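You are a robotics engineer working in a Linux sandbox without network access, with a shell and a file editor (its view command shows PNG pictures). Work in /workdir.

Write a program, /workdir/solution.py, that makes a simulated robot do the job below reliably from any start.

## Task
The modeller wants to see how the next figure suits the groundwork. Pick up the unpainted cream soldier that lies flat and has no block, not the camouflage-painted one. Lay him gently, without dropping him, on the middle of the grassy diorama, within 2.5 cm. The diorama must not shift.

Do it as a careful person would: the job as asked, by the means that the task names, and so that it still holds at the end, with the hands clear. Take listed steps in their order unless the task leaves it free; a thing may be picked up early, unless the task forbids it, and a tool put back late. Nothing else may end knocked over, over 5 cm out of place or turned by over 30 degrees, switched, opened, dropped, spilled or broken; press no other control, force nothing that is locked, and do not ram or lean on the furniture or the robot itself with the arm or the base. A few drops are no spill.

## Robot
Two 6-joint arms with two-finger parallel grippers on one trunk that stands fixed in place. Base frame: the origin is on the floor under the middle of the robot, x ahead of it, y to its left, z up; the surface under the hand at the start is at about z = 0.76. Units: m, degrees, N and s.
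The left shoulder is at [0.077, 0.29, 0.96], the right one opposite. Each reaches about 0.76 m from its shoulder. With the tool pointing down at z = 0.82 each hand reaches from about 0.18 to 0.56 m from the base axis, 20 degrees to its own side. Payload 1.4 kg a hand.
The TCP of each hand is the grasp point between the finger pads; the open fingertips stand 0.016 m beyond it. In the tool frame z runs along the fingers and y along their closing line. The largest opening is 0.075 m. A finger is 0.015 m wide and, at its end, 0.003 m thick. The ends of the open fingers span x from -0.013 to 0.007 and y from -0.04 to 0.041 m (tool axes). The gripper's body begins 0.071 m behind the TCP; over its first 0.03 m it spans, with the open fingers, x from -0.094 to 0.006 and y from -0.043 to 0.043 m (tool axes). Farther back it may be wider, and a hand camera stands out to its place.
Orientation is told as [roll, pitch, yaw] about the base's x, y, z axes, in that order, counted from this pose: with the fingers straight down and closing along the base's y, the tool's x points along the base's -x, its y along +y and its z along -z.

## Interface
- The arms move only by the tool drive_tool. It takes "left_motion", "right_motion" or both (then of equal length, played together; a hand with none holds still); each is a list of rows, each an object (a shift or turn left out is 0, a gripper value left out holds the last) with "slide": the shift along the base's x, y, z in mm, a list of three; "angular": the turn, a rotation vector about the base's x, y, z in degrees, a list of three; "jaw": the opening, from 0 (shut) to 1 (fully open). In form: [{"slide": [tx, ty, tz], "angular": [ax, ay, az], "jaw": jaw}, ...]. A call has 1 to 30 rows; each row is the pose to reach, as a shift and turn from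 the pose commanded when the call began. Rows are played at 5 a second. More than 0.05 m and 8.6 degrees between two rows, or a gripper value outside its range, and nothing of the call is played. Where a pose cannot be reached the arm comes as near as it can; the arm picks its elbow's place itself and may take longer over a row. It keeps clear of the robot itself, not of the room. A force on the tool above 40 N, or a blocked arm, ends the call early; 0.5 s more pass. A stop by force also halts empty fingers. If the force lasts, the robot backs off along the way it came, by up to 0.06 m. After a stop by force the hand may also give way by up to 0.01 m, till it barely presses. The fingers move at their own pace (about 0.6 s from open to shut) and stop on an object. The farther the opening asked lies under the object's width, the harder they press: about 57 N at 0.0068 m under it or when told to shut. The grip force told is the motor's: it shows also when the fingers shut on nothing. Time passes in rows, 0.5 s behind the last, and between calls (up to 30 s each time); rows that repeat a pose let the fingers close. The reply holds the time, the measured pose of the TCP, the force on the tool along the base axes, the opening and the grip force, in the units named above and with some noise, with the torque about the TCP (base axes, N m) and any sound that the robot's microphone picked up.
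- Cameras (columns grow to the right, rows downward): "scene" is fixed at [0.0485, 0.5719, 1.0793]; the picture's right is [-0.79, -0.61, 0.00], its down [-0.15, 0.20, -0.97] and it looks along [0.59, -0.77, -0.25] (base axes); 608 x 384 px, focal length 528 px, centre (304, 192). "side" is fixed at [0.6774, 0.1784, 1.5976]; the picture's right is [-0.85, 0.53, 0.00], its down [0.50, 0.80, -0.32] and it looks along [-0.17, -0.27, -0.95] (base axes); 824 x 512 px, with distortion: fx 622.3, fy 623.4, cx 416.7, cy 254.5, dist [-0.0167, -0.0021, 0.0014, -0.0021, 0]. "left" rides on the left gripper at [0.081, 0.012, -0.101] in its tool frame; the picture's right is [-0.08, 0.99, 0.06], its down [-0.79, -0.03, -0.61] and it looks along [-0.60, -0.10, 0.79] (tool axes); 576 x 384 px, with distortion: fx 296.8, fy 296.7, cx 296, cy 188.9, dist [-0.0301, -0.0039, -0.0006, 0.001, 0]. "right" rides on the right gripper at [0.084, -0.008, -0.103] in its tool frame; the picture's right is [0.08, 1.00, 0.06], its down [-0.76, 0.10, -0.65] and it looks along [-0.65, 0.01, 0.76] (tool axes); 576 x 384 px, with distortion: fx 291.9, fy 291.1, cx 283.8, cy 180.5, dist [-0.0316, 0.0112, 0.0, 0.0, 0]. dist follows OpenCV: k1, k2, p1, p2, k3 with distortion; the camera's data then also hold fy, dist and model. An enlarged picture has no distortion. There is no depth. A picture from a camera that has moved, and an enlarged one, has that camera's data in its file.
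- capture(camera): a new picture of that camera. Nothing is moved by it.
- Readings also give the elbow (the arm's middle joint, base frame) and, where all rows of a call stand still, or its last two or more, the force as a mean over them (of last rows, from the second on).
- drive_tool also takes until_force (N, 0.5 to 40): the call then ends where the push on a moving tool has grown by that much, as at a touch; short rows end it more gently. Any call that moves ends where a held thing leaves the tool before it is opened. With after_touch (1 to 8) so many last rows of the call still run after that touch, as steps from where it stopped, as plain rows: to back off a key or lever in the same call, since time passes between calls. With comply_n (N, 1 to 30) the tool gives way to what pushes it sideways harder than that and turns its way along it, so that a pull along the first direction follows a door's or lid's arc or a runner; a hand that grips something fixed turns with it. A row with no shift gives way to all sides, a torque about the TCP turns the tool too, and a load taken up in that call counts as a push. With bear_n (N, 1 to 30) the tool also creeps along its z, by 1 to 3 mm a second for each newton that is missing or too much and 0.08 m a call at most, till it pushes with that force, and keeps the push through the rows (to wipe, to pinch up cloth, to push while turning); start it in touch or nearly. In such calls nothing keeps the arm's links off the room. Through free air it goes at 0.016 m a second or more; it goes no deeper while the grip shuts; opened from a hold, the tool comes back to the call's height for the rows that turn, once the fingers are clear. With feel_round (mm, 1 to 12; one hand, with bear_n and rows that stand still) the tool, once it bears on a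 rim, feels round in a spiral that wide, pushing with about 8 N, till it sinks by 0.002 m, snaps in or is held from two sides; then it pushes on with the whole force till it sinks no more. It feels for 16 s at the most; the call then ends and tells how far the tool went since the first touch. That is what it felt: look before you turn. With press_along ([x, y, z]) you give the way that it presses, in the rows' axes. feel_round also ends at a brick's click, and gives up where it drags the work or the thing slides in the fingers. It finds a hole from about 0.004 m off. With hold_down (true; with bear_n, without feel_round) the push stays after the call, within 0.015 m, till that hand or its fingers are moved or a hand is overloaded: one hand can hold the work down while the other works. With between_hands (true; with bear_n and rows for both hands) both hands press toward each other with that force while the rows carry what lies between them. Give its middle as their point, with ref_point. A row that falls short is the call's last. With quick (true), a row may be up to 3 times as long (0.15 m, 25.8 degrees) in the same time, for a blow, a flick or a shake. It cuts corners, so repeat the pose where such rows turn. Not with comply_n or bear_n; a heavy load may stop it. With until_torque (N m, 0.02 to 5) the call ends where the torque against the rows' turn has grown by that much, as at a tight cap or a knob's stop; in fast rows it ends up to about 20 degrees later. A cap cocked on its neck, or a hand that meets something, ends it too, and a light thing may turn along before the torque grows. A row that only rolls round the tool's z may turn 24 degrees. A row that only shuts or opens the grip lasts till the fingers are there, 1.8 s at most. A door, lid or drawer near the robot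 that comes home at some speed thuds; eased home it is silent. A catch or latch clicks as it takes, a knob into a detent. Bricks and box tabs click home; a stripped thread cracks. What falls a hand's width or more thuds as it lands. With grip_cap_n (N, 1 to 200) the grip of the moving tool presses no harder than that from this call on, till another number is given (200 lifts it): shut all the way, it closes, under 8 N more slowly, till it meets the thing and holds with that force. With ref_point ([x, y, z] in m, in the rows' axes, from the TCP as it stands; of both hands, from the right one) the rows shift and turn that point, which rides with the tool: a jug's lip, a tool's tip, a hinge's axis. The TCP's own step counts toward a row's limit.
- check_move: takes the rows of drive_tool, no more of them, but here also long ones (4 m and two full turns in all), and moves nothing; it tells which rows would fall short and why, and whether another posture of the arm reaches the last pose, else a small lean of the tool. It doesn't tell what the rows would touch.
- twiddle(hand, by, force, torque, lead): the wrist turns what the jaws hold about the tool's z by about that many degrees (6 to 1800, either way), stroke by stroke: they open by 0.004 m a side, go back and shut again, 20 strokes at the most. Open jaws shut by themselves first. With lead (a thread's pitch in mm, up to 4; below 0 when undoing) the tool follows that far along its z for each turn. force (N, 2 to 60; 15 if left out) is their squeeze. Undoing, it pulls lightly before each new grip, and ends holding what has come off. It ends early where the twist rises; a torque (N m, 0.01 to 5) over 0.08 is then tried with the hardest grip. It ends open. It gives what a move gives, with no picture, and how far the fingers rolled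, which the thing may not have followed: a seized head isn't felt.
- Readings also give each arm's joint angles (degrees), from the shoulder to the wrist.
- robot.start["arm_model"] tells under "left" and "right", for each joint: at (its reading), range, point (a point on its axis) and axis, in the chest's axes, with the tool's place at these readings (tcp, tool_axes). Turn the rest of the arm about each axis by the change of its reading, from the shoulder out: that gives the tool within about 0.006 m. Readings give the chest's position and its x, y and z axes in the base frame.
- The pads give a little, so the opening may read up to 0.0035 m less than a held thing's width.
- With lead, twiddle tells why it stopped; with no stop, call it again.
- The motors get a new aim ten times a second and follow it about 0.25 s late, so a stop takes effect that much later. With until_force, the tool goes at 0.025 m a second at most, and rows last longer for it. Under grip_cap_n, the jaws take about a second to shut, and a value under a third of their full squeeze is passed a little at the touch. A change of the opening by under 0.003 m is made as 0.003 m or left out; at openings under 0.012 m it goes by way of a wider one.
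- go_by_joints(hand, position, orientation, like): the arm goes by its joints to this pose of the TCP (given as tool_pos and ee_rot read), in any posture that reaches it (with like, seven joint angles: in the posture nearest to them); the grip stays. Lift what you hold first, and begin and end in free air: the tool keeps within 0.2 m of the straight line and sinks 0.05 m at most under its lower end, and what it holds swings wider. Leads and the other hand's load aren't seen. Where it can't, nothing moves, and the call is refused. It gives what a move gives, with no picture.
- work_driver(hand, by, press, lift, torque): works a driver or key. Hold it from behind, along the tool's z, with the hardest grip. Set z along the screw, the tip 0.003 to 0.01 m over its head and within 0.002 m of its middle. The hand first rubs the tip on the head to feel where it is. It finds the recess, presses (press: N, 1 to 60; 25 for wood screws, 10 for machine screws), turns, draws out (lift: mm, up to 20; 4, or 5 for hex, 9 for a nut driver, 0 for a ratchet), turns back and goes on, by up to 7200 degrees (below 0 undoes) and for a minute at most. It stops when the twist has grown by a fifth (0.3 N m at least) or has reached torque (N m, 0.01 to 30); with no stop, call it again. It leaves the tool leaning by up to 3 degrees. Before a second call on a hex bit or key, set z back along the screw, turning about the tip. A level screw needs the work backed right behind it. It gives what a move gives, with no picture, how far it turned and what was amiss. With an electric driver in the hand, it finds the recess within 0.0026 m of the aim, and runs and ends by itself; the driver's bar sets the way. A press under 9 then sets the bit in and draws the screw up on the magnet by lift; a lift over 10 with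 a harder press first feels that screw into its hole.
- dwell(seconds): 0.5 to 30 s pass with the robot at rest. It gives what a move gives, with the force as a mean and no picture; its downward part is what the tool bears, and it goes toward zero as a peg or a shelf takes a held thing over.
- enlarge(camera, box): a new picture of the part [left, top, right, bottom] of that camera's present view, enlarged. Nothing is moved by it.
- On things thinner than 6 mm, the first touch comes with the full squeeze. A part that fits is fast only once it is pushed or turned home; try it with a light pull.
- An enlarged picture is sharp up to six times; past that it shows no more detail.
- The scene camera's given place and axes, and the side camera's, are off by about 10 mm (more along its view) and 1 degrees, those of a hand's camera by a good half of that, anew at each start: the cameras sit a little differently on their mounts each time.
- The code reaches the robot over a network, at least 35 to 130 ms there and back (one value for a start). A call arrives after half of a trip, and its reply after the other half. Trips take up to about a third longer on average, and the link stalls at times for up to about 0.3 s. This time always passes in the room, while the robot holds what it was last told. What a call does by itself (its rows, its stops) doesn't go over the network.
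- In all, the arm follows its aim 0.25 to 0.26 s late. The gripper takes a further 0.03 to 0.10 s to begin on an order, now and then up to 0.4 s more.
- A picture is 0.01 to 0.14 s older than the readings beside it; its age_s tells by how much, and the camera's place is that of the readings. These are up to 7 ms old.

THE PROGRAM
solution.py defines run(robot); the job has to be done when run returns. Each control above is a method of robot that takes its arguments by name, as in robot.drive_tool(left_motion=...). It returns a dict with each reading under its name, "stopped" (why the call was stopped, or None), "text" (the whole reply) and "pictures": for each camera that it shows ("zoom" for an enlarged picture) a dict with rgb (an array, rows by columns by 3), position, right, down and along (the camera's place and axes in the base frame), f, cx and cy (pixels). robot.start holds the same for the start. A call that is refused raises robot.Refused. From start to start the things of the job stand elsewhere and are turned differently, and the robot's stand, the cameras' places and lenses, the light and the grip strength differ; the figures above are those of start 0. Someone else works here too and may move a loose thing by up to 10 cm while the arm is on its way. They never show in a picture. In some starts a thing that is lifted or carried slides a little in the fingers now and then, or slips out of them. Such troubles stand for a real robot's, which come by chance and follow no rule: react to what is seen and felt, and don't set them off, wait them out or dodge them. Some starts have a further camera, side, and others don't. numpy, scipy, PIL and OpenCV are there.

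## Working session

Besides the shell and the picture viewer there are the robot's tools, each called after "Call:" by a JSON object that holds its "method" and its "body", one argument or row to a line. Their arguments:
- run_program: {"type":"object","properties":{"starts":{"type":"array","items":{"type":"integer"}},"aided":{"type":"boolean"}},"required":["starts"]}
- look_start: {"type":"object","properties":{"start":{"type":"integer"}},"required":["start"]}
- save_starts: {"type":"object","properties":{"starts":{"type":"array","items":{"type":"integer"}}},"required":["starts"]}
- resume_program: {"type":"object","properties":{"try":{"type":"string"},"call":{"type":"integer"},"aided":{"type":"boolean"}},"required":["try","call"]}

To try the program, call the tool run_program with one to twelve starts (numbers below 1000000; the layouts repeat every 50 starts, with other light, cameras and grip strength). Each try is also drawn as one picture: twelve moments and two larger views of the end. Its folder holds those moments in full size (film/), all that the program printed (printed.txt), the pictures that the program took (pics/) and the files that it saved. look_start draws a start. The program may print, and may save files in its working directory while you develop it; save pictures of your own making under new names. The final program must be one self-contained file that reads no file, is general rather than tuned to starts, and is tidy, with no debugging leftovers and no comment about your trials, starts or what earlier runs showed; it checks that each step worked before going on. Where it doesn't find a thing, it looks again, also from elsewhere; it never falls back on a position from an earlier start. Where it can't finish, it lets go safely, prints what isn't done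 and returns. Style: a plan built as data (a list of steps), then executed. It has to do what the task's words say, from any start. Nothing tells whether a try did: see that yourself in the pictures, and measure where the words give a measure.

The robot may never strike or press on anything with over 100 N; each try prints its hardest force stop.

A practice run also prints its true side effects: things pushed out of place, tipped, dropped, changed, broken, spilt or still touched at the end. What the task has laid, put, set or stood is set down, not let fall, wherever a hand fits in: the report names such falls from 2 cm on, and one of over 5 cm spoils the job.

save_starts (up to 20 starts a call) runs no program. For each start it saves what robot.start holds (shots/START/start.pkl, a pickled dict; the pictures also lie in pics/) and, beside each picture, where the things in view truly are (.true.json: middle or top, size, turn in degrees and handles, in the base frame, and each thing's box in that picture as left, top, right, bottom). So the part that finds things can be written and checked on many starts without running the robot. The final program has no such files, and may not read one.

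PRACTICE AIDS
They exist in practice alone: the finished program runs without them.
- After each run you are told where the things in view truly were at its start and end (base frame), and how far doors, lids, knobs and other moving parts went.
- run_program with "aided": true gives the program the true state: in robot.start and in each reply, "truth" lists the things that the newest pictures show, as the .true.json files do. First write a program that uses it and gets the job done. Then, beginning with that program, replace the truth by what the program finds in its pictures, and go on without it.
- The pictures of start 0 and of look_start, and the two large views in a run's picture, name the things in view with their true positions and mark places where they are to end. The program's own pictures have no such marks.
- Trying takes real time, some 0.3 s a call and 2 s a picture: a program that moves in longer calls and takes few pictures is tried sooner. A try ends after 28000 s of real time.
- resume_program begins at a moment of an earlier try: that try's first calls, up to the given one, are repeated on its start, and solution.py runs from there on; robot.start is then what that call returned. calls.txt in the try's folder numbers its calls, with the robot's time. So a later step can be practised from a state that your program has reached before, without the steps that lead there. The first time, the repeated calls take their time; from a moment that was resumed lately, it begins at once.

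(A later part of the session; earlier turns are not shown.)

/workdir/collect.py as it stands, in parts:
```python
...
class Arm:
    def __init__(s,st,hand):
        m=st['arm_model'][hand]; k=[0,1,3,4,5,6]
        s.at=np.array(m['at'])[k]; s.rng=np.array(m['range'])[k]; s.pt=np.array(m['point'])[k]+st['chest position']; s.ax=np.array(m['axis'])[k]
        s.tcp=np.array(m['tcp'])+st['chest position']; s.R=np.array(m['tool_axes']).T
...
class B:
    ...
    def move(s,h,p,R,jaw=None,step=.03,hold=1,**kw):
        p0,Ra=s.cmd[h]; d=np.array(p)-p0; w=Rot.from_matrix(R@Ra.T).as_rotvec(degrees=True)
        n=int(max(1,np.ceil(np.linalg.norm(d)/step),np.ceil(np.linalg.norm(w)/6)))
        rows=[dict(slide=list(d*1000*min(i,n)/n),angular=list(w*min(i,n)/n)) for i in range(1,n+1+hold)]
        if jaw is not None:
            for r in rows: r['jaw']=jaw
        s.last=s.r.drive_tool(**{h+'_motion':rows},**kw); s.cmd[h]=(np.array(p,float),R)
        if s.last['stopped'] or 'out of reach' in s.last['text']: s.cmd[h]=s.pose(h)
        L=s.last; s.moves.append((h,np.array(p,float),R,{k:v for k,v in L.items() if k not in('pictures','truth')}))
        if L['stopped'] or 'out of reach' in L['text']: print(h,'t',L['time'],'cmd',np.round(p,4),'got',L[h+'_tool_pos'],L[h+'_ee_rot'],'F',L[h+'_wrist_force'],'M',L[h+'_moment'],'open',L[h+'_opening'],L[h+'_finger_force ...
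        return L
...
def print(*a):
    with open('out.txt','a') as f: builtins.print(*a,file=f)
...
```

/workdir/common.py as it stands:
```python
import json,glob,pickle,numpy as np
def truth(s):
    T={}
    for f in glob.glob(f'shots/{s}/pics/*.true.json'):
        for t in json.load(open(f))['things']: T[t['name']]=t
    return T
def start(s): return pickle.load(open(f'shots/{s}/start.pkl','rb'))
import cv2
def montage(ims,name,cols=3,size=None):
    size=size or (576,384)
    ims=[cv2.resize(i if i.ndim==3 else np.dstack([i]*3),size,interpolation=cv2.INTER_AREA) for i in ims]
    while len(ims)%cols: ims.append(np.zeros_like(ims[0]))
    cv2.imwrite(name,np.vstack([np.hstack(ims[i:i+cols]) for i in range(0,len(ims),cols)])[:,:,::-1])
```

View /workdir/v/a.png

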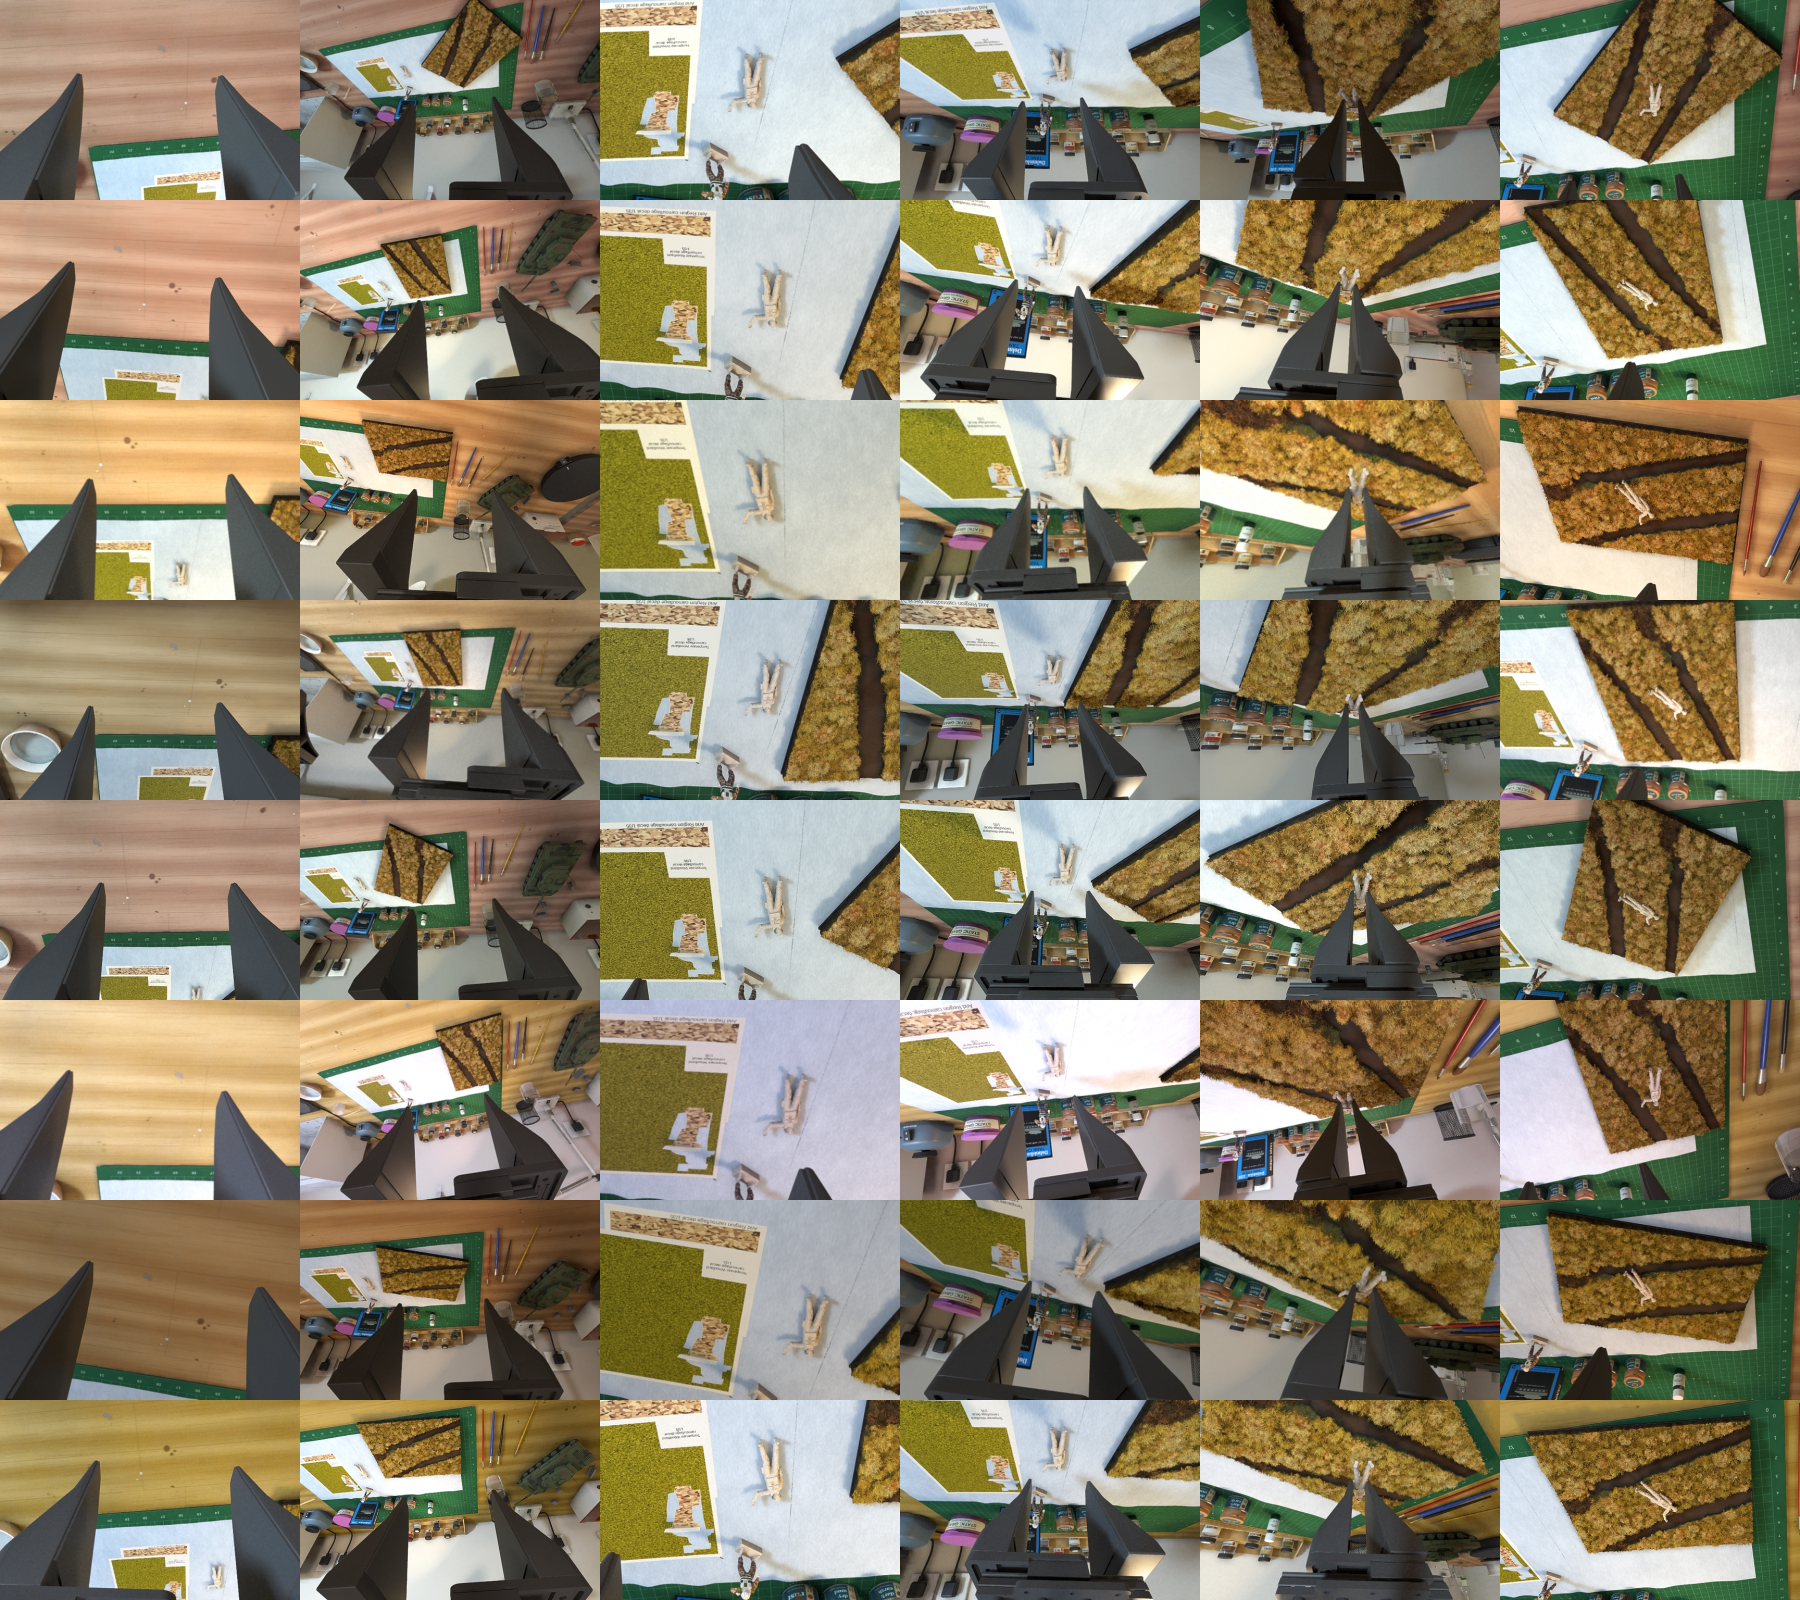

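```bash
cd /workdir; mkdir -p src; cat > src/a_head.py <<'E'
"""Lay the unpainted soldier on the middle of the grassy diorama.

The arms' readings are centimetres and degrees off, so every hand camera is
first matched to its own fingertips, and all pictures are tied together by what
they show of the bench. The plan is a list of steps; each step checks its result.
"""
from dataclasses import dataclass

import cv2
import numpy as np
from scipy import ndimage, optimize
from scipy.spatial.transform import Rotation

HANDS = ("right", "left")
SIDE = {"left": 1.0, "right": -1.0}
OTHER = {"left": "right", "right": "left"}
UP = np.array([0.0, 0.0, 1.0])
POINTING_DOWN = np.diag([-1.0, 1.0, -1.0])
JOINTS = [0, 1, 3, 4, 5, 6]              # the third reading is no real joint
FULL_OPENING = 0.075
TIP = np.array([0.004, 0.0, 0.016])      # camera-side corner of the fingertips, tool axes

BENCH_HEIGHT = 0.763                     # first guess, refined from the pictures
GRASS_HEIGHT = 0.013                     # the diorama's top over the bench
DIORAMA_SIZE = np.array([0.255, 0.182])


class StepFailed(Exception):
    """A step did not have the result that the next one needs."""


def turn(vector):
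    return Rotation.from_rotvec(vector).as_matrix()


def turn_between(target, source):
    return Rotation.from_matrix(target @ source.T).as_rotvec()


def tool_axes(yaw, lean):
    """Tool axes with a level closing line and the fingers leaning out towards yaw."""
    return Rotation.from_euler("ZY", [yaw, -lean], degrees=True).as_matrix() @ POINTING_DOWN


def heading(vector):
    return np.degrees(np.arctan2(vector[1], vector[0]))


def towards(yaw):
    return np.array([np.cos(np.radians(yaw)), np.sin(np.radians(yaw)), 0.0])


def read_pose(reading, hand):
    """The fingertips' place and the tool's axes as the motors tell them."""
    axes = Rotation.from_euler("xyz", reading[hand + "_ee_rot"], degrees=True).as_matrix() @ POINTING_DOWN
    return np.array(reading[hand + "_tool_pos"]) + axes @ TIP, axes


def read_joints(reading, hand):
    return np.array(reading[hand + "_joint angles"])[JOINTS]


class Arm:
    """Kinematics of one arm, up to its fingertips."""

    ERRORS = 18

    def __init__(self, start, hand):
        model = start["arm_model"][hand]
        chest, chest_axes = np.array(start["chest position"]), np.array(start["chest axes"])
        self.at = np.array(model["at"])[JOINTS]
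        self.limits = np.array(model["range"])[JOINTS]
        self.points = chest + np.array(model["point"])[JOINTS] @ chest_axes
        self.hinges = np.array(model["axis"])[JOINTS] @ chest_axes
        self.axes = (np.array(model["tool_axes"]) @ chest_axes).T
        self.tip = chest + np.array(model["tcp"]) @ chest_axes + self.axes @ TIP

    def forward(self, joints):
        """Fingertips, tool axes, and how both move with each joint (turn over shift)."""
        axes, shift, hinges, points = np.eye(3), np.zeros(3), [], []
        turns = turn(self.hinges * np.radians(joints - self.at)[:, None])
        for hinge, point, step in zip(self.hinges, self.points, turns):
            hinges.append(axes @ hinge)
            points.append(axes @ point + shift)
            axes = axes @ step
            shift = points[-1] - axes @ point
        tip = axes @ self.tip + shift
        return tip, axes @ self.axes, np.hstack([hinges, np.cross(hinges, tip - np.array(points))]).T

    def error_modes(self, joints):
        """How the tool moves by one standard deviation of each joint's offset, its sag, and the mount."""
        _, axes, jacobian = self.forward(joints)
        lever = (jacobian[3:].T + np.cross(jacobian[:3].T, -0.13 * axes[:, 2]))[:, 2]
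        mount = np.kron(np.diag([np.radians(0.7), 0.002]), axes)
        return np.hstack([jacobian * np.radians(1.5), jacobian * lever * np.radians([0, 3, 5, 15, 15, 0]), mount])


E
cat > src/b_view.py <<'E'
def camera_axes(picture):
    return np.column_stack([picture["right"], picture["down"], picture["along"]])


def camera_matrix(picture):
    return np.array([[picture["f"], 0, picture["cx"]], [0, picture["f"], picture["cy"]], [0, 0, 1.0]])


def camera_offset(hand, shut, opened):
    """How far the hand camera sits from its told place (tool axes), from where the fingertips show."""
    picture = opened["pictures"]["zoom"]
    before, after = (np.log(cv2.GaussianBlur(r["pictures"]["zoom"]["rgb"].astype(np.float32), (0, 0), 1) + 12)
                     for r in (shut, opened))
    change = after - before
    change -= np.median(change[:len(change) // 5], axis=(0, 1))
    changed = ndimage.binary_opening(np.linalg.norm(change, axis=2) > 0.35, np.ones((3, 3)))
    labels, _ = ndimage.label(changed)
    rows, columns = np.nonzero(changed & (np.bincount(labels.ravel()) > 1200)[labels])
    tip, axes = read_pose(opened, hand)
    camera = axes.T @ (picture["position"] - tip)
    to_tool = axes.T @ camera_axes(picture) @ np.linalg.inv(camera_matrix(picture))
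    rays = np.column_stack([columns, rows, np.ones(len(rows))]) @ to_tool.T
    rays *= np.hypot(camera[0], camera[2]) / np.hypot(rays[:, 0], rays[:, 2])[:, None]
    outward = rays @ np.cross([0, 1, 0], -camera / np.linalg.norm(camera))
    half = opened[hand + "_opening"] / 2 + 0.001
    ends = []
    for side in (-1, 0, 1):
        finger = np.abs(rays[:, 1] + camera[1] - side * half) < half / 2
        if not finger.any():
            return None
        ends.append(rays[finger & (outward > outward[finger].max() - 0.0008)].mean(axis=0))
    first, middle, last = ends
    offset = -(first + last) * half / (last[1] - first[1]) - camera
    crooked = max(np.linalg.norm(middle - (first + last) / 2), np.linalg.norm((last - first)[[0, 2]]) / 2)
    return offset if crooked < 0.002 and np.linalg.norm(offset) < 0.03 else None


class View:
    """One picture from a hand camera. Its twist is the turn and shift from the read pose to the true one."""

    def __init__(self, reading, hand, offset):
        picture = reading["pictures"]["zoom"]
        self.hand, self.rgb, self.matrix = hand, picture["rgb"], camera_matrix(picture)
        self.joints = read_joints(reading, hand)
        self.tip, self.tool = read_pose(reading, hand)
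        self.boom = picture["position"] + self.tool @ offset - self.tip
        self.read_axes = camera_axes(picture)
        self.set_twist(np.zeros(6))
        self.clear = self.past_fingers(reading[hand + "_opening"])

    def set_twist(self, twist):
        self.twist = twist
        self.axes = turn(twist[:3]) @ self.read_axes
        self.position = self.tip + twist[3:] + turn(twist[:3]) @ self.boom

    def pixels(self, points):
        seen = (points - self.position) @ self.axes @ self.matrix.T
        return seen[..., :2] / np.maximum(seen[..., 2:], 1e-3)

    def points(self, pixels, height):
        """Where the pixels' rays come down to that height."""
        rays = np.column_stack([pixels, np.ones(len(pixels))]) @ (self.axes @ np.linalg.inv(self.matrix)).T
        return self.position + rays * ((height - self.position[2]) / rays[:, 2])[:, None]

    def past_fingers(self, opening):
        """Mask of the pixels that the hand's own fingers leave free."""
        finger = np.array([[0.001, -0.001, 0.001], [0.001, 0.005, 0.001], [-0.014, -0.001, 0.001],
                           [0.003, -0.001, -0.07], [0.003, 0.034, -0.07], [-0.09, -0.001, -0.07]])
        clear = np.ones(self.rgb.shape[:2], np.uint8)
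        for side in (-1, 1):
            corners = self.tip + ((finger + [0, opening / 2, 0]) * [1, side, 1]) @ self.tool.T
            cv2.fillConvexPoly(clear, cv2.convexHull(np.int32(self.pixels(corners))), 0)
        return clear

    def from_above(self, grid):
        """The picture redrawn on a level grid of points, and the mask of those that it shows."""
        pixels = self.pixels(grid).astype(np.float32)
        shown = cv2.remap(self.clear, pixels, None, cv2.INTER_NEAREST) > 0
        return cv2.remap(self.rgb, pixels, None, cv2.INTER_LINEAR, borderMode=cv2.BORDER_REPLICATE), shown


def level_grid(low, high, height, step):
    """Points at one height; x grows with the column, y with the row."""
    x, y = np.meshgrid(np.arange(low[0], high[0], step), np.arange(low[1], high[1], step))
    return np.dstack([x, y, np.full_like(x, height)])


WORK_AREA = (np.array([0.26, -0.45]), np.array([0.84, 0.50]))


class Bench:
    """All views, tied together by the marks that they share; tells the bench's height and the arms' errors."""

    VIEW_ERROR = np.array([np.radians(0.6)] * 3 + [0.002] * 3)

    def __init__(self, arms):
        self.arms = arms
        self.views, self.ties = [], []
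        self.unknowns = np.zeros(1 + 2 * Arm.ERRORS)
        self.diorama = None

    @property
    def height(self):
        return BENCH_HEIGHT + 0.01 * self.unknowns[0]

    @staticmethod
    def arm_part(hand):
        first = 1 + HANDS.index(hand) * Arm.ERRORS
        return slice(first, first + Arm.ERRORS)

    def arm_twist(self, hand, joints):
        return self.arms[hand].error_modes(joints) @ self.unknowns[self.arm_part(hand)]

    def add(self, view):
        """Take a view in and return how many marks tie it to the others."""
        view.set_twist(self.arm_twist(view.hand, view.joints))
        self.unknowns = np.append(self.unknowns, np.zeros(6))
        view.modes = np.zeros((6, len(self.unknowns)))
        view.modes[:, self.arm_part(view.hand)] = self.arms[view.hand].error_modes(view.joints)
        view.modes[:, -6:] = np.diag(self.VIEW_ERROR)
        view.marks, view.looks = self.find_marks(view)
        ties = [tie for tie in (self.tie(view, other) for other in self.views) if tie]
        self.views.append(view)
        self.ties += ties
        if ties:
            self.adjust()
        return sum(len(tie[1]) for tie in ties)

    def find_marks(self, view):
        grid = level_grid(*WORK_AREA, self.height, 0.0005)
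        image, shown = view.from_above(grid)
        away = grid - view.position
        shown &= np.hypot(away[..., 0], away[..., 1]) < -3.0 * away[..., 2]
        grey = cv2.pyrDown(cv2.cvtColor(image, cv2.COLOR_RGB2GRAY))
        mask = ndimage.binary_erosion(shown[::2, ::2], iterations=4).astype(np.uint8)
        sift = cv2.SIFT_create(contrastThreshold=0.012, enable_precise_upscale=True)
        spots = {key.pt: key for key in sift.detect(grey, mask)}
        keys = sorted(spots.values(), key=lambda key: -key.response)[:2500]
        for key in keys:
            key.angle = 0
        if len(keys) < 8:
            return np.zeros((0, 2)), np.zeros((0, 128), np.float32)
        keys, looks = sift.compute(grey, keys)
        places = grid[0, 0] + 0.001 * np.array([(*key.pt, 0) for key in keys])
        return view.pixels(places), np.sqrt(looks / (looks.sum(axis=1, keepdims=True) + 1e-6))

    def tie(self, view, other):
        """The marks that two views share, as (view, its pixels, other, its pixels), or None."""
        if min(len(view.marks), len(other.marks)) < 8:
            return None
        here, there = (v.points(v.marks, self.height)[:, :2].astype(np.float32) for v in (view, other))
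        unlike = 1 - view.looks @ other.looks.T
        unlike[np.hypot(here[:, :1] - there[:, 0], here[:, 1:] - there[:, 1]) > 0.11] = 1
        best, mine = unlike.argmin(axis=1), np.arange(len(here))
        nearest, second = np.partition(unlike, 1, axis=1)[:, :2].T
        mine = mine[(nearest < 0.72 * second) & (nearest < 0.15) & (unlike.argmin(axis=0)[best] == mine)]
        if len(mine) < 10:
            return None
        _, agree = cv2.findHomography(here[mine] * 1000, there[best[mine]] * 1000, cv2.RANSAC, 6.0)
        mine = mine[agree.ravel() > 0]
        return (view, view.marks[mine], other, other.marks[best[mine]]) if len(mine) >= 10 else None

    def ground(self, points):
        """Height of the surface under each point, and how uneven it is there."""
        on_grass = self.diorama.depth(points) > 0 if self.diorama else np.zeros(len(points), bool)
        return self.height + GRASS_HEIGHT * on_grass, np.where(on_grass, 0.003, 0.0015)

    def landing(self, view, pixels, heights):
        """Where rays land, their slopes, and how the landing moves with the unknowns."""
        points = view.points(pixels, heights)
        rays = points - view.position
        slopes = rays[:, :2] / rays[:, 2:]
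        slide = np.concatenate([np.tile(np.eye(2), (len(points), 1, 1)), -slopes[:, :, None]], axis=2)
        by_twist = np.concatenate([np.cross((points - view.tip)[:, None], slide), slide], axis=2)
        change = np.zeros((len(points), 2, len(self.unknowns)))
        change[:, :, :view.modes.shape[1]] = by_twist @ view.modes
        change[:, :, 0] = 0.01 * slopes
        return points[:, :2], slopes, change

    def adjust(self):
        """Robust least squares: shared marks have to land on the same spot."""
        for tolerance in (40, 15, 6, 3, 2, 1.5, 1.5, 1.5):
            normal, pull = np.eye(len(self.unknowns)), -self.unknowns
            for view, pixels, other, other_pixels in self.ties:
                heights, uneven = self.ground(other.points(other_pixels, self.height + GRASS_HEIGHT))
                miss, parallax, change = (a - b for a, b in zip(self.landing(view, pixels, heights),
                                                                self.landing(other, other_pixels, heights)))
                parallax *= uneven[:, None]
                spread = 0.0007 ** 2 * np.eye(2) + parallax[:, :, None] * parallax[:, None]
                whiten = np.linalg.inv(np.linalg.cholesky(spread))
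                miss, change = whiten @ miss[:, :, None], whiten @ change
                weight = min(1, 30 / len(miss)) / (1 + (miss ** 2).sum(axis=1, keepdims=True) / tolerance ** 2) ** 2
                weighted = (weight * change).reshape(-1, len(pull)).T
                normal = normal + weighted @ change.reshape(-1, len(pull))
                pull = pull - weighted @ miss.ravel()
            self.unknowns = self.unknowns + np.linalg.solve(normal, pull)
            for view in self.views:
                view.set_twist(view.modes @ self.unknowns[:view.modes.shape[1]])


E
cat src/a_head.py src/b_view.py > dev.py
cat > t_ba.py <<'E'
from common import *; from dev import *; import time,sys
np.set_printoptions(suppress=True,linewidth=200,precision=1)
class TD:
    def __init__(s,t): s.c=np.array(t['centre']); s.y=t['yaw']
    def depth(s,p): d=p-s.c; return np.minimum(.1275-abs(d@towards(s.y)),.091-abs(d@towards(s.y+90)))
for s in (102,104,108,114,128,137,119,145):
    L=dict(pickle.load(open(f'runs/007_start{s}/log.pkl','rb')))
    T={t['name']:t for t in L['start']['truth']}
    off={h:camera_offset(h,L['shut_'+h],L['open_'+h]) for h in HANDS}
    print(s,{h:None if o is None else o*1000 for h,o in off.items()})
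    if any(o is None for o in off.values()): continue
    B=Bench({h:Arm(L['start'],h) for h in HANDS}); B.diorama=TD(T['grassy diorama'])
    w='left' if 'left' in open(f'runs/007_start{s}/out.txt').readline() else 'right'
    z0=T['blue paper towel']['centre'][2]
    for k,h in(('survey_left','left'),('survey_right','right'),('fig_right','right'),('dio_left','left'),('hover0.09',w),('hover0.035',w),('touch',w),('lifted',w),('over',w),('after',w)):
        t=time.time(); v=View(L[k],h,off[h]); pr=B.arm_twist(h,v.joints); n=B.add(v)
        print(f'  {k:13s}',n,'rot',np.degrees(v.twist[:3]),'shift',v.twist[3:]*1000,'innov',(v.twist-pr)[3:]*1000,'dz %.1f'%((B.height-z0)*1000),'tip h %.1f'%((v.tip[2]+v.twist[5]-B.height)*1000),'%.1fs'%(time.time()-t))
E
python t_ba.py
```

```text
Traceback (most recent call last):
  File "/workdir/t_ba.py", line 9, in <module>
    off={h:camera_offset(h,L['shut_'+h],L['open_'+h]) for h in HANDS}
           ~~~~~~~~~~~~~^^^^^^^^^^^^^^^^^^^^^^^^^^^^^
  File "/workdir/dev.py", line 116, in camera_offset
    tip, axes = read_pose(opened, hand)
                ~~~~~~~~~^^^^^^^^^^^^^^
  File "/workdir/dev.py", line 55, in read_pose
    axes = Rotation.from_euler("xyz", reading[hand + "_ee_rot"], degrees=True).as_matrix() @ POINTING_DOWN
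                                      ~~~~~~~^^^^^^^^^^^^^^^^^^
KeyError: 'right_ee_rot'
```

```bash
cd /workdir; cat >> common.py <<'E'
def load(run):
    """log with readings merged in (pictures carry no readings)"""
    from scipy.spatial.transform import Rotation as Rot
    L=pickle.load(open(f'runs/{run}/log.pkl','rb')); M=pickle.load(open(f'runs/{run}/moves.pkl','rb'))
    st=L[0][1]; R=lambda r,h: Rot.from_euler('xyz',r[h+'_ee_rot'],degrees=True).as_matrix()
    loc={h:R(st,h).T@(st['pictures'][h]['position']-st[h+'_tool_pos']) for h in('left','right')}
    out={'start':st}; i0=0
    for k,r in L[1:]:
        p=r['pictures']['zoom']['position']
        c=[(np.linalg.norm(m[3][h+'_tool_pos']+R(m[3],h)@loc[h]-p),i,h) for i,m in enumerate(M) for h in loc if i>=i0 and (not k.startswith('open') or m[3][h+'_opening']>.07)]
        if k=='touch': c=[x for x in c if M[x[1]][3][x[2]+'_opening']>.03]
        d,i,h=min([x for x in c if x[0]<min(c)[0]+.0004],key=lambda x:x[1]); i0=i
        out[k]={**M[i][3],**r,'hand':h}
    return out
E
sed -i "s/L=dict(pickle.load(open(f'runs\/007_start{s}\/log.pkl','rb')))/L=load(f'007_start{s}')/" t_ba.py; python -c "
import pickle; L=pickle.load(open('runs/007_start102/log.pkl','rb')); print(L[1][1].keys(),L[1][1]['text'])"; python t_ba.py
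```

```text
dict_keys(['stopped', 'text', '1.66 times; it has an f, cx and cy of its own', 'truth', 'pictures']) 1.66 times; it has an f, cx and cy of its own
102 {'right': array([-3.7, -3.7, -7. ]), 'left': array([ 2.5,  1.6, -4.3])}
  survey_left   0 rot [0. 0. 0.] shift [0. 0. 0.] innov [0. 0. 0.] dz 5.0 tip h 309.8 0.4s
  survey_right  231 rot [ 0.1 -1.6  0.9] shift [1.3 4.  5.2] innov [1.3 4.  5.2] dz 4.3 tip h 276.0 0.4s
  fig_right     162 rot [ 0.2 -1.5  0.8] shift [1.6 5.  4.6] innov [ 0.2  1.1 -0.5] dz 7.4 tip h 272.3 0.3s
  dio_left      561 rot [-1.3 -2.2 -0.9] shift [ 5.1 -8.9  4.5] innov [ 0.8 -1.9 -1.3] dz 11.0 tip h 308.2 0.5s
  hover0.09     490 rot [-1.  -1.7 -1.3] shift [ 4.1 -8.   3.1] innov [ 2.   7.2 -4.4] dz 2.5 tip h 94.8 0.4s
  hover0.035    644 rot [-1.1 -1.8 -1.6] shift [ 3.1 -9.6  2.5] innov [-1.6 -0.9 -0.1] dz 1.7 tip h 45.9 0.4s
  touch         281 rot [-1.  -1.7 -1.7] shift [ 3.9 -8.9  2.3] innov [-0.6  0.5  0.3] dz 1.2 tip h 2.6 0.4s
  lifted        828 rot [-1.  -1.7 -1.7] shift [ 4.7 -8.6  0.9] innov [ 0.1  0.2 -0.8] dz 1.4 tip h 38.4 0.5s
  over          144 rot [-0.7 -2.6 -1.6] shift [10.6 -5.2  5.1] innov [0.5 0.1 1.8] dz 1.0 tip h 37.2 0.5s
  after         262 rot [-0.4 -2.6 -1.3] shift [-0.1 -1.3  2.5] innov [-10.4   4.   -1.2] dz -0.3 tip h 63.2 0.6s
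104 {'right': array([-3.6,  2. ,  7.4]), 'left': array([-8.3,  0.9,  9.4])}
  survey_left   0 rot [0. 0. 0.] shift [0. 0. 0.] innov [0. 0. 0.] dz -7.0 tip h 311.2 0.4s
  survey_right  203 rot [-1.1 -0.2 -1.1] shift [ 1.8 -3.3 -2. ] innov [ 1.8 -3.3 -2. ] dz -6.5 tip h 267.5 0.4s
  fig_right     139 rot [-1.1 -0.1 -1.1] shift [ 1.7 -1.3 -2.9] innov [-0.1  2.1 -0.9] dz -4.2 tip h 264.2 0.4s
  dio_left      498 rot [-0.1 -1.3  1.1] shift [ 6.1 -2.7 -0.9] innov [ 1.4 -2.5 -2.4] dz 1.4 tip h 301.9 0.5s
  hover0.09     402 rot [-1.3  0.  -1.8] shift [-2.8 -1.1 -2.5] innov [-2.8 -0.8  3.1] dz -0.4 tip h 94.5 0.5s
  hover0.035    451 rot [-1.4 -0.  -1.9] shift [-3.  -1.6 -1.8] innov [-0.6 -0.2  1. ] dz 0.2 tip h 40.9 0.5s
  touch         189 rot [-1.6 -0.1 -1.9] shift [-1.9 -2.6 -1.7] innov [ 0.6 -1.   0.3] dz 1.1 tip h 1.5 0.4s
  lifted        646 rot [-1.4  0.1 -1.9] shift [-2.4 -1.9 -1.2] innov [-0.7 -0.1  0.4] dz 2.3 tip h 38.1 0.5s
  over          171 rot [-1.4 -0.4 -2.3] shift [  0.7 -12.5  -2.2] innov [  1.6 -10.6  -0.7] dz 1.3 tip h 42.9 0.6s
  after         414 rot [-1.4 -0.3 -2.2] shift [ -0.6 -13.3  -2.1] innov [-0.1 -4.9 -0.1] dz 1.8 tip h 81.7 0.8s
108 {'right': array([ 1.5,  2.1, -1.6]), 'left': array([-9.2, -3.5,  6.6])}
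  survey_left   0 rot [0. 0. 0.] shift [0. 0. 0.] innov [0. 0. 0.] dz 1.0 tip h 309.7 0.4s
  survey_right  155 rot [-0.  -0.7 -3.1] shift [ 3.6 -2.1  0.7] innov [ 3.6 -2.1  0.7] dz -2.9 tip h 278.0 0.4s
  fig_right     115 rot [ 0.3 -0.6 -2.9] shift [ 3.5 -0.5 -1.3] innov [-0.2  1.8 -2.1] dz 0.7 tip h 272.3 0.3s
  dio_left      407 rot [-1.2  1.9  4.1] shift [ 4.2 -1.2 -6.8] innov [ 1.1 -2.1 -1.9] dz 4.3 tip h 299.8 0.4s
  hover0.09     291 rot [-0.1 -0.4 -3.3] shift [-1.  -3.  -1.3] innov [-3.3 -2.3  1.3] dz -1.4 tip h 97.5 0.4s
  hover0.035    460 rot [-0.1 -0.4 -3.4] shift [-0.7 -4.3 -1.4] innov [-0.6 -0.5 -0.2] dz -1.3 tip h 41.9 0.3s
  touch         440 rot [ 0.  -0.5 -3.4] shift [-1.4 -4.7 -1.6] innov [-1.1 -0.5 -0.2] dz -1.4 tip h 2.0 0.4s
  lifted        704 rot [ 0.  -0.4 -3.4] shift [-2.4 -3.5 -2.4] innov [-1.6  0.4 -0.3] dz -1.1 tip h 37.0 0.5s
  over          223 rot [-0.   0.  -3.9] shift [  0.4 -12.7  -5.1] innov [-0.4 -9.3 -3.3] dz -2.4 tip h 33.6 0.6s
  after         498 rot [ 0.1 -0.2 -4. ] shift [ -0.9 -12.1  -4.9] innov [-0.7 -3.  -1.3] dz -1.6 tip h 69.9 0.6s
114 {'right': array([ 3.7, -4.6,  2.1]), 'left': array([-2.6, -3.7,  4.9])}
  survey_left   0 rot [0. 0. 0.] shift [0. 0. 0.] innov [0. 0. 0.] dz 5.0 tip h 309.1 0.4s
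  survey_right  139 rot [ 0.3 -1.5  0. ] shift [5.1 3.4 1.7] innov [5.1 3.4 1.7] dz 5.3 tip h 272.5 0.4s
  fig_right     180 rot [ 0.2 -1.1 -0. ] shift [4.5 4.8 1.1] innov [-0.5  1.5 -0.8] dz 8.4 tip h 268.7 0.3s
  dio_left      593 rot [-1.5 -0.4 -1.6] shift [ -0.2 -11.1  -0.3] innov [ 1.6 -2.6 -2.1] dz 12.8 tip h 301.0 0.5s
  hover0.09     591 rot [ 0.3 -1.6 -0.6] shift [-0.7  4.8  4.5] innov [-4.6 -3.2  3.1] dz 5.0 tip h 96.1 0.6s
  hover0.035    625 rot [ 0.2 -1.7 -0.6] shift [-2.3  7.   4.9] innov [-3.7  1.7  0.5] dz 4.1 tip h 43.2 0.5s
  touch         120 rot [ 0.3 -1.6 -0.5] shift [-1.5  6.3  4.5] innov [-1.7  0.3 -0. ] dz 3.7 tip h 1.9 0.4s
  lifted        822 rot [ 0.1 -1.7 -0.6] shift [-1.6  6.4  3.4] innov [-1.7  0.5 -0.6] dz 4.0 tip h 36.2 0.5s
  over          308 rot [ 0.1 -1.3 -1.1] shift [-2.1  0.9  3.3] innov [ 0.2 -6.5 -1.2] dz 4.5 tip h 40.9 0.6s
  after         535 rot [ 0.3 -1.5 -1. ] shift [-3.4  2.   2.1] innov [-1.5 -3.  -2.3] dz 4.7 tip h 66.2 0.7s
128 {'right': array([-0.5, -4.8, -6.4]), 'left': array([ 7.6,  1.6, -5.6])}
  survey_left   0 rot [0. 0. 0.] shift [0. 0. 0.] innov [0. 0. 0.] dz 4.0 tip h 312.0 0.4s
  survey_right  223 rot [-0.4  0.9 -1.3] shift [-2.3 -0.9 -4.6] innov [-2.3 -0.9 -4.6] dz 2.5 tip h 268.7 0.4s
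  fig_right     188 rot [-0.5  1.2 -1.3] shift [-2.3  1.4 -6.3] innov [-0.1  2.5 -1.8] dz 4.5 tip h 264.9 0.3s
  dio_left      597 rot [-1.7  0.8  3.1] shift [ 5.3 -3.8 -3.5] innov [ 1.  -2.5 -2.2] dz 8.4 tip h 304.1 0.5s
  hover0.09     489 rot [-0.5  1.3 -1.5] shift [-6.6 -4.8 -3. ] innov [-0.4 -7.7  8. ] dz 1.3 tip h 91.8 0.5s
  hover0.035    547 rot [-0.5  1.4 -1.4] shift [-7.  -5.7 -2.8] innov [-1.  -1.2  0.5] dz 0.8 tip h 39.0 0.5s
  touch         430 rot [-0.5  1.4 -1.4] shift [-7.3 -6.6 -3. ] innov [-0.7 -1.2  0. ] dz 0.8 tip h 1.4 0.5s
  lifted        866 rot [-0.5  1.5 -1.4] shift [-7.7 -6.2 -4.1] innov [-1.3 -0.6 -0.6] dz 1.0 tip h 34.5 0.5s
  over          264 rot [-1.3  1.1 -2.1] shift [ -0.6 -20.7  -5.5] innov [  2.3 -14.   -2.5] dz 0.2 tip h 21.1 0.6s
  after         647 rot [-1.3  1.  -2.2] shift [ -1.2 -21.7  -4.3] innov [ 0.4 -6.   0.2] dz 1.2 tip h 78.8 0.8s
137 {'right': array([-4.1, -2.5,  1.6]), 'left': array([-5.4,  0.9,  0.3])}
  survey_left   0 rot [0. 0. 0.] shift [0. 0. 0.] innov [0. 0. 0.] dz 6.0 tip h 310.8 0.4s
  survey_right  145 rot [-0.6  1.4 -2.1] shift [ 2.8 -1.  -4.3] innov [ 2.8 -1.  -4.3] dz 0.6 tip h 272.1 0.3s
  fig_right     103 rot [-0.6  1.3 -2.1] shift [ 2.9  0.1 -6.5] innov [ 0.4  1.5 -1.9] dz 3.3 tip h 267.3 0.3s
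  dio_left      320 rot [-1.1 -2.9 -1. ] shift [  3.  -10.7   3.4] innov [ 1.2 -3.8 -3.8] dz 7.5 tip h 312.9 0.4s
  hover0.09     299 rot [-0.9 -2.8 -1.1] shift [  0.8 -14.5   5.8] innov [ 1.3  5.2 -4.3] dz 0.4 tip h 102.9 0.4s
  hover0.035    437 rot [-1.  -2.8 -1.4] shift [ -0.1 -17.1   5.4] innov [-2.  -1.4 -0.5] dz -0.1 tip h 48.8 0.4s
  touch         103 rot [-0.8 -2.3 -1.4] shift [  0.2 -15.8   5.1] innov [-1.4  0.9 -0.3] dz -1.2 tip h 2.6 0.4s
  lifted        514 rot [-0.7 -2.6 -1.5] shift [  0.5 -15.7   3.5] innov [-1.1 -0.1 -1. ] dz -1.0 tip h 36.6 0.4s
  over          114 rot [ 0.2 -3.  -1.8] shift [  7.5 -10.3   5. ] innov [-1.1 -0.7  0.2] dz -1.8 tip h 34.5 0.4s
  after         225 rot [ 0.5 -3.7 -1.6] shift [ 7.3 -9.3  5. ] innov [-0.5  0.2  0.3] dz -1.9 tip h 69.5 0.5s
119 {'right': array([-12.8,  -1. ,  12.2]), 'left': array([ 2.8,  4.7, -7.4])}
  survey_left   0 rot [0. 0. 0.] shift [0. 0. 0.] innov [0. 0. 0.] dz -4.0 tip h 309.7 0.4s
  survey_right  152 rot [-3.6  2.2 -0.5] shift [ -0.5  -8.6 -14.6] innov [ -0.5  -8.6 -14.6] dz -0.0 tip h 252.7 0.4s
  fig_right     158 rot [-3.4  2.5 -0.5] shift [ -1.4  -7.6 -15.1] innov [-0.8  1.1 -0.5] dz 2.8 tip h 249.5 0.3s
  dio_left      517 rot [-1.  -1.1 -0.7] shift [ 1.7 -6.7  0.2] innov [ 0.9 -2.7 -1.7] dz 5.9 tip h 300.2 0.5s
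  hover0.09     296 rot [-4.4  3.3 -2.6] shift [ -9.9 -18.1 -13.2] innov [-0.7 -7.7 13.8] dz 0.4 tip h 81.6 0.4s
  hover0.035    315 rot [-4.4  3.4 -2.7] shift [-11.7 -19.4 -11.8] innov [-1.  -0.4  2. ] dz 0.7 tip h 29.4 0.4s
  touch         169 rot [-4.4  3.4 -2.6] shift [-12.  -19.5 -11.7] innov [-0.5  0.2  0.6] dz 1.2 tip h 2.7 0.3s
  lifted        476 rot [-4.5  3.5 -2.4] shift [-13.1 -19.  -12.7] innov [-1.7  0.  -0.8] dz 1.3 tip h 35.9 0.4s
  over          106 rot [-5.7  2.3 -2.6] shift [-10.9 -15.2 -21.4] innov [-6.6  4.3 -8.4] dz -1.8 tip h 25.6 0.5s
  after         197 rot [-5.8  2.8 -2.1] shift [-12.7  -9.9 -22.6] innov [-7.5  2.5 -3.5] dz -1.4 tip h 69.9 0.5s
145 {'right': array([-7.2, -7.7, -3.1]), 'left': array([-1.4, -3.3,  0.8])}
  survey_left   0 rot [0. 0. 0.] shift [0. 0. 0.] innov [0. 0. 0.] dz 7.0 tip h 309.1 0.4s
  survey_right  211 rot [ 1.4 -1.5 -2.6] shift [6.6 3.2 6. ] innov [6.6 3.2 6. ] dz 0.7 tip h 282.8 0.4s
  fig_right     188 rot [ 1.4 -1.4 -2.7] shift [6.6 4.5 4.9] innov [ 0.   1.7 -1. ] dz 2.6 tip h 279.8 0.3s
  dio_left      660 rot [-0.8 -0.6  1.5] shift [ 2.9 -6.3 -0.1] innov [ 1.2 -2.2 -1.6] dz 6.7 tip h 309.3 0.5s
  hover0.09     556 rot [ 1.5 -1.6 -3.1] shift [5.5 5.2 5.1] innov [-3.5 -1.8  1.2] dz 1.7 tip h 98.0 0.5s
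  hover0.035    602 rot [ 1.4 -1.5 -3.2] shift [5.5 4.2 4.3] innov [-1.8 -0.4 -0.5] dz 0.8 tip h 44.9 0.4s
  touch         438 rot [ 1.5 -1.6 -3.2] shift [5.3 4.2 4. ] innov [-1.6 -0.1  0.1] dz 0.5 tip h 3.2 0.4s
  lifted        811 rot [ 1.5 -1.6 -3.1] shift [4.5 5.2 3.5] innov [-1.7  0.7  0.2] dz 1.2 tip h 38.8 0.5s
  over          366 rot [ 1.5 -1.  -3.9] shift [ 1.2 -0.9  1.4] innov [-1.4 -7.7 -3. ] dz 0.7 tip h 41.9 0.6s
  after         570 rot [ 1.6 -0.4 -4. ] shift [ 4.9 -2.  -2.9] innov [ 3.9 -5.1 -6.2] dz 0.2 tip h 83.9 0.7s
```

```bash
cd /workdir; python - <<'E'
s=open('src/b_view.py').read()
s=s.replace("""    VIEW_ERROR = np.array([np.radians(0.6)] * 3 + [0.002] * 3)

""","")
s=s.replace("np.diag(self.VIEW_ERROR)","self.arms[view.hand].play_modes(view.joints)")
s=s.replace('''        """Where rays land, their slopes, and how the landing moves with the unknowns."""
        points = view.points(pixels, heights)''','''        """Where rays land, their slopes, and how the landing and the view's scale move with the unknowns."""
        modes = np.pad(view.modes, ((0, 0), (0, len(self.unknowns) - view.modes.shape[1])))
        modes[5, 0] = -0.01
        points = view.points(pixels, heights)''')
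s=s.replace('''        change = np.zeros((len(points), 2, len(self.unknowns)))
        change[:, :, :view.modes.shape[1]] = by_twist @ view.modes
        change[:, :, 0] = 0.01 * slopes
        return points[:, :2], slopes, change
''','''        growth = np.r_[np.cross(view.boom, UP), UP] @ modes / (view.position[2] - self.height)
        return points[:, :2], slopes, by_twist @ modes, growth
''')
s=s.replace('''                miss, parallax, change = (a - b for a, b in zip(self.landing(view, pixels, heights),
                                                                self.landing(other, other_pixels, heights)))
''','''                here, there = self.landing(view, pixels, heights), self.landing(other, other_pixels, heights)
                miss, parallax, change = (a - b for a, b in zip(here[:3], there[:3]))
                change -= miss[:, :, None] * (here[3] + there[3]) / 2       # a shrunken scene is no better fit
''')
open('src/b_view.py','w').write(s)
s=open('src/a_head.py').read()
s=s.rstrip('\n')+'''

    def play_modes(self, joints):
        """The same for what changes from one move to the next: mostly the joints' play."""
        play = self.forward(joints)[2] * np.radians([0.6, 0.25, 0.25, 0.4, 0.4, 0.4])
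        return np.linalg.cholesky(play @ play.T + np.diag([0.003 ** 2] * 3 + [0.001 ** 2] * 3))


'''
open('src/a_head.py','w').write(s)
E
cat > src/c_find.py <<'E'
@dataclass
class Diorama:
    middle: np.ndarray
    yaw: float

    def depth(self, points):
        """How far inside the outline the points lie; below zero outside."""
        away = points - self.middle
        along, across = np.abs(away @ towards(self.yaw)), np.abs(away @ towards(self.yaw + 90))
        return np.minimum(DIORAMA_SIZE[0] / 2 - along, DIORAMA_SIZE[1] / 2 - across)


def ramp(values, low, high):
    return np.clip((values - low) / (high - low), 0, 1)


def grass_evidence(image):
    """From +1 for mottled ochre to -1 for anything else; dark ruts and the dark rim count as neither."""
    colour = np.log(cv2.GaussianBlur(image.astype(np.float32), (0, 0), 0.7) + 8)
    red, green, blue = cv2.split(colour)
    ochre = ramp(red - green, 0.02, 0.12) * ramp(green - blue, 0.25, 0.45)
    mottled = ramp(np.sqrt(np.abs(cv2.cornerMinEigenVal(red, 5))), 0.012, 0.028)
    grass = ochre * mottled
    if not (grass > 0.5).any():
        return -np.ones_like(grass)
    lit = ramp(green - np.median(green[grass > 0.5]), -0.5, -0.2)
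    return np.maximum(lit, ramp(green - red, 0.1, 0.3)) * (2 * grass - 1)


def find_diorama(view, height):
    """The grassy rectangle in a view, or None."""
    step = 0.002
    grid = level_grid(WORK_AREA[0] - 0.04, WORK_AREA[1] + 0.04, height + GRASS_HEIGHT - 0.002, step / 2)
    image, shown = view.from_above(grid)
    grid, shown = grid[::2, ::2], shown[::2, ::2]
    evidence = grass_evidence(cv2.pyrDown(image)) * shown

    def outline(diorama, points):
        depth = diorama.depth(points)
        return (2 * ramp(depth, -0.004, 0.004) - ramp(depth, -0.022, -0.018) - 0.6 * ramp(depth, 0.018, 0.022))

    patch = level_grid([-0.18, -0.18], [0.181, 0.181], 0, step)
    fits = []
    for yaw in range(0, 180, 6):
        match = cv2.filter2D(evidence, -1, outline(Diorama(np.zeros(3), yaw), patch), borderType=cv2.BORDER_CONSTANT)
        fits.append((match.max(), *(grid.reshape(-1, 3)[match.argmax(), :2] / step), yaw))

    def placed(values):
        return Diorama(np.r_[values[:2] * step, height + GRASS_HEIGHT], values[2])

    guess = np.array(max(fits)[1:])
    diorama = placed(optimize.minimize(lambda values: -(outline(placed(values), grid) * evidence).sum(), guess,
                                       method="Nelder-Mead", options=simplex(guess, [2, 2, 2])).x)
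    depth = diorama.depth(grid)
    inside, around = depth > 0, (depth < 0) & (depth > -0.02)
    if shown[inside].mean() < 0.5:
        return None
    diorama.stats = (shown[inside].mean(), evidence[inside & shown].mean(), evidence[around & shown].mean()); diorama.dbg = (cv2.pyrDown(image), evidence, depth) #DBG
    return diorama if evidence[inside & shown].mean() > 0.25 and evidence[around & shown].mean() < -0.2 else None


def simplex(guess, steps):
    return {"initial_simplex": np.vstack([guess, guess + np.diag(steps)]), "xatol": 0.1, "fatol": np.inf}


E
cat src/*.py > dev.py
cat > t_dio.py <<'E'
from common import *; from dev import *; import time,sys
np.set_printoptions(suppress=True,linewidth=200,precision=1)
ims=[];ALL={}
for s in (102,104,108,114,128,137,119,145):
    L=load(f'007_start{s}')
    T={t['name']:t for t in L['start']['truth']}
    off={h:camera_offset(h,L['shut_'+h],L['open_'+h]) for h in HANDS}
    B=Bench({h:Arm(L['start'],h) for h in HANDS}); z0=T['blue paper towel']['centre'][2]; V={}
    print(s,end=' ')
    for k in('survey_left','survey_right','fig_right','dio_left','hover0.09','hover0.035','touch','lifted','lifted_other','over','after','end_left','end_left_z'):
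        h=L[k]['hand']; v=V[k]=View(L[k],h,off[h]); n=B.add(v); v.truth={t['name']:t for t in L[k]['truth']}
        if k in('survey_left','dio_left','lifted_other'):
            t=time.time(); d=find_diorama(v,B.height)
            if d is None: print(k,None); continue
            B.diorama=d; print('|',(d.middle-T['grassy diorama']['centre'])[:2]*1000,'%.1f'%((d.yaw-T['grassy diorama']['yaw']+90)%180-90),np.round(d.stats,2).tolist(),'dz %.1f'%((B.height-z0)*1000),end=' ')
            if k!='lifted_other':
                im,e,dep=d.dbg; im=im.copy(); im[abs(dep)<.001]=255,0,0
                ims.append(np.hstack([im,np.dstack([np.uint8(127+127*e)]*3)]))
        if k=='touch': print('touch %.1f'%((v.tip[2]+v.twist[5]-B.height)*1000),end=' ')
    print('%.1fs'%(time.time()-t)); ALL[s]=(B,V)
pickle.dump(ALL,open('all.pkl','wb'))
montage(ims[4:16],'v/a.png',4,(440,344))
E
python t_dio.py
```

```text
102 | [-27.4  18.6] 0.4 [0.99, 0.56, -0.98] dz 5.0 | [4.2 0.2] -0.1 [0.98, 0.73, -0.96] dz 4.9 touch 3.3 | [ 8.2 -3.6] 0.4 [0.92, 0.49, -0.63] dz -0.7 3.9s
104 | [-16.1  -2.5] -1.5 [1.0, 0.66, -1.0] dz -7.0 | [ 8.4 -0.1] -0.8 [1.0, 0.77, -0.93] dz -7.0 touch 3.1 | [ 5.5 -2.4] -0.8 [1.0, 0.73, -0.97] dz -1.6 4.3s
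108 | [ 2.6 -8.5] -5.1 [1.0, 0.77, -0.56] dz 1.0 | [ 3.8 -1.3] 0.4 [1.0, 0.77, -0.61] dz -4.7 touch 3.2 | [5.2 0.7] -0.7 [1.0, 0.75, -0.62] dz -4.7 4.0s
114 | [-15.   23.9] 1.4 [1.0, 0.54, -0.99] dz 5.0 | [-6.8  1.7] 1.3 [1.0, 0.69, -0.99] dz 5.0 touch 2.5 | [1.6 4.1] 1.2 [1.0, 0.66, -0.97] dz 0.3 3.9s
128 | [-13.6   2.5] -5.2 [1.0, 0.63, -1.0] dz 4.0 | [-1.3  0.6] -1.6 [1.0, 0.69, -0.98] dz 1.1 touch 2.7 | [ 2.1 -2. ] -1.7 [1.0, 0.7, -0.97] dz -2.2 5.0s
137 | [-40.5  14.8] 2.1 [1.0, 0.56, -0.79] dz 6.0 | [6.  0.2] 0.3 [0.95, 0.73, -0.66] dz -0.3 touch 3.3 lifted_other None
3.1s
119 | [-16.7  14.2] -1.6 [1.0, 0.66, -0.99] dz -4.0 | [-3.5 -1. ] -1.8 [1.0, 0.75, -0.94] dz -2.0 touch 3.7 | [ -2.5 -10.8] -2.0 [1.0, 0.77, -0.93] dz -2.4 3.8s
145 | [-13.    7.4] -2.2 [1.0, 0.66, -0.97] dz 7.0 | [6.4 0.9] 0.7 [1.0, 0.77, -0.88] dz -1.3 touch 4.5 | [9.1 1.7] 0.1 [1.0, 0.78, -0.89] dz -1.5 4.7s
```

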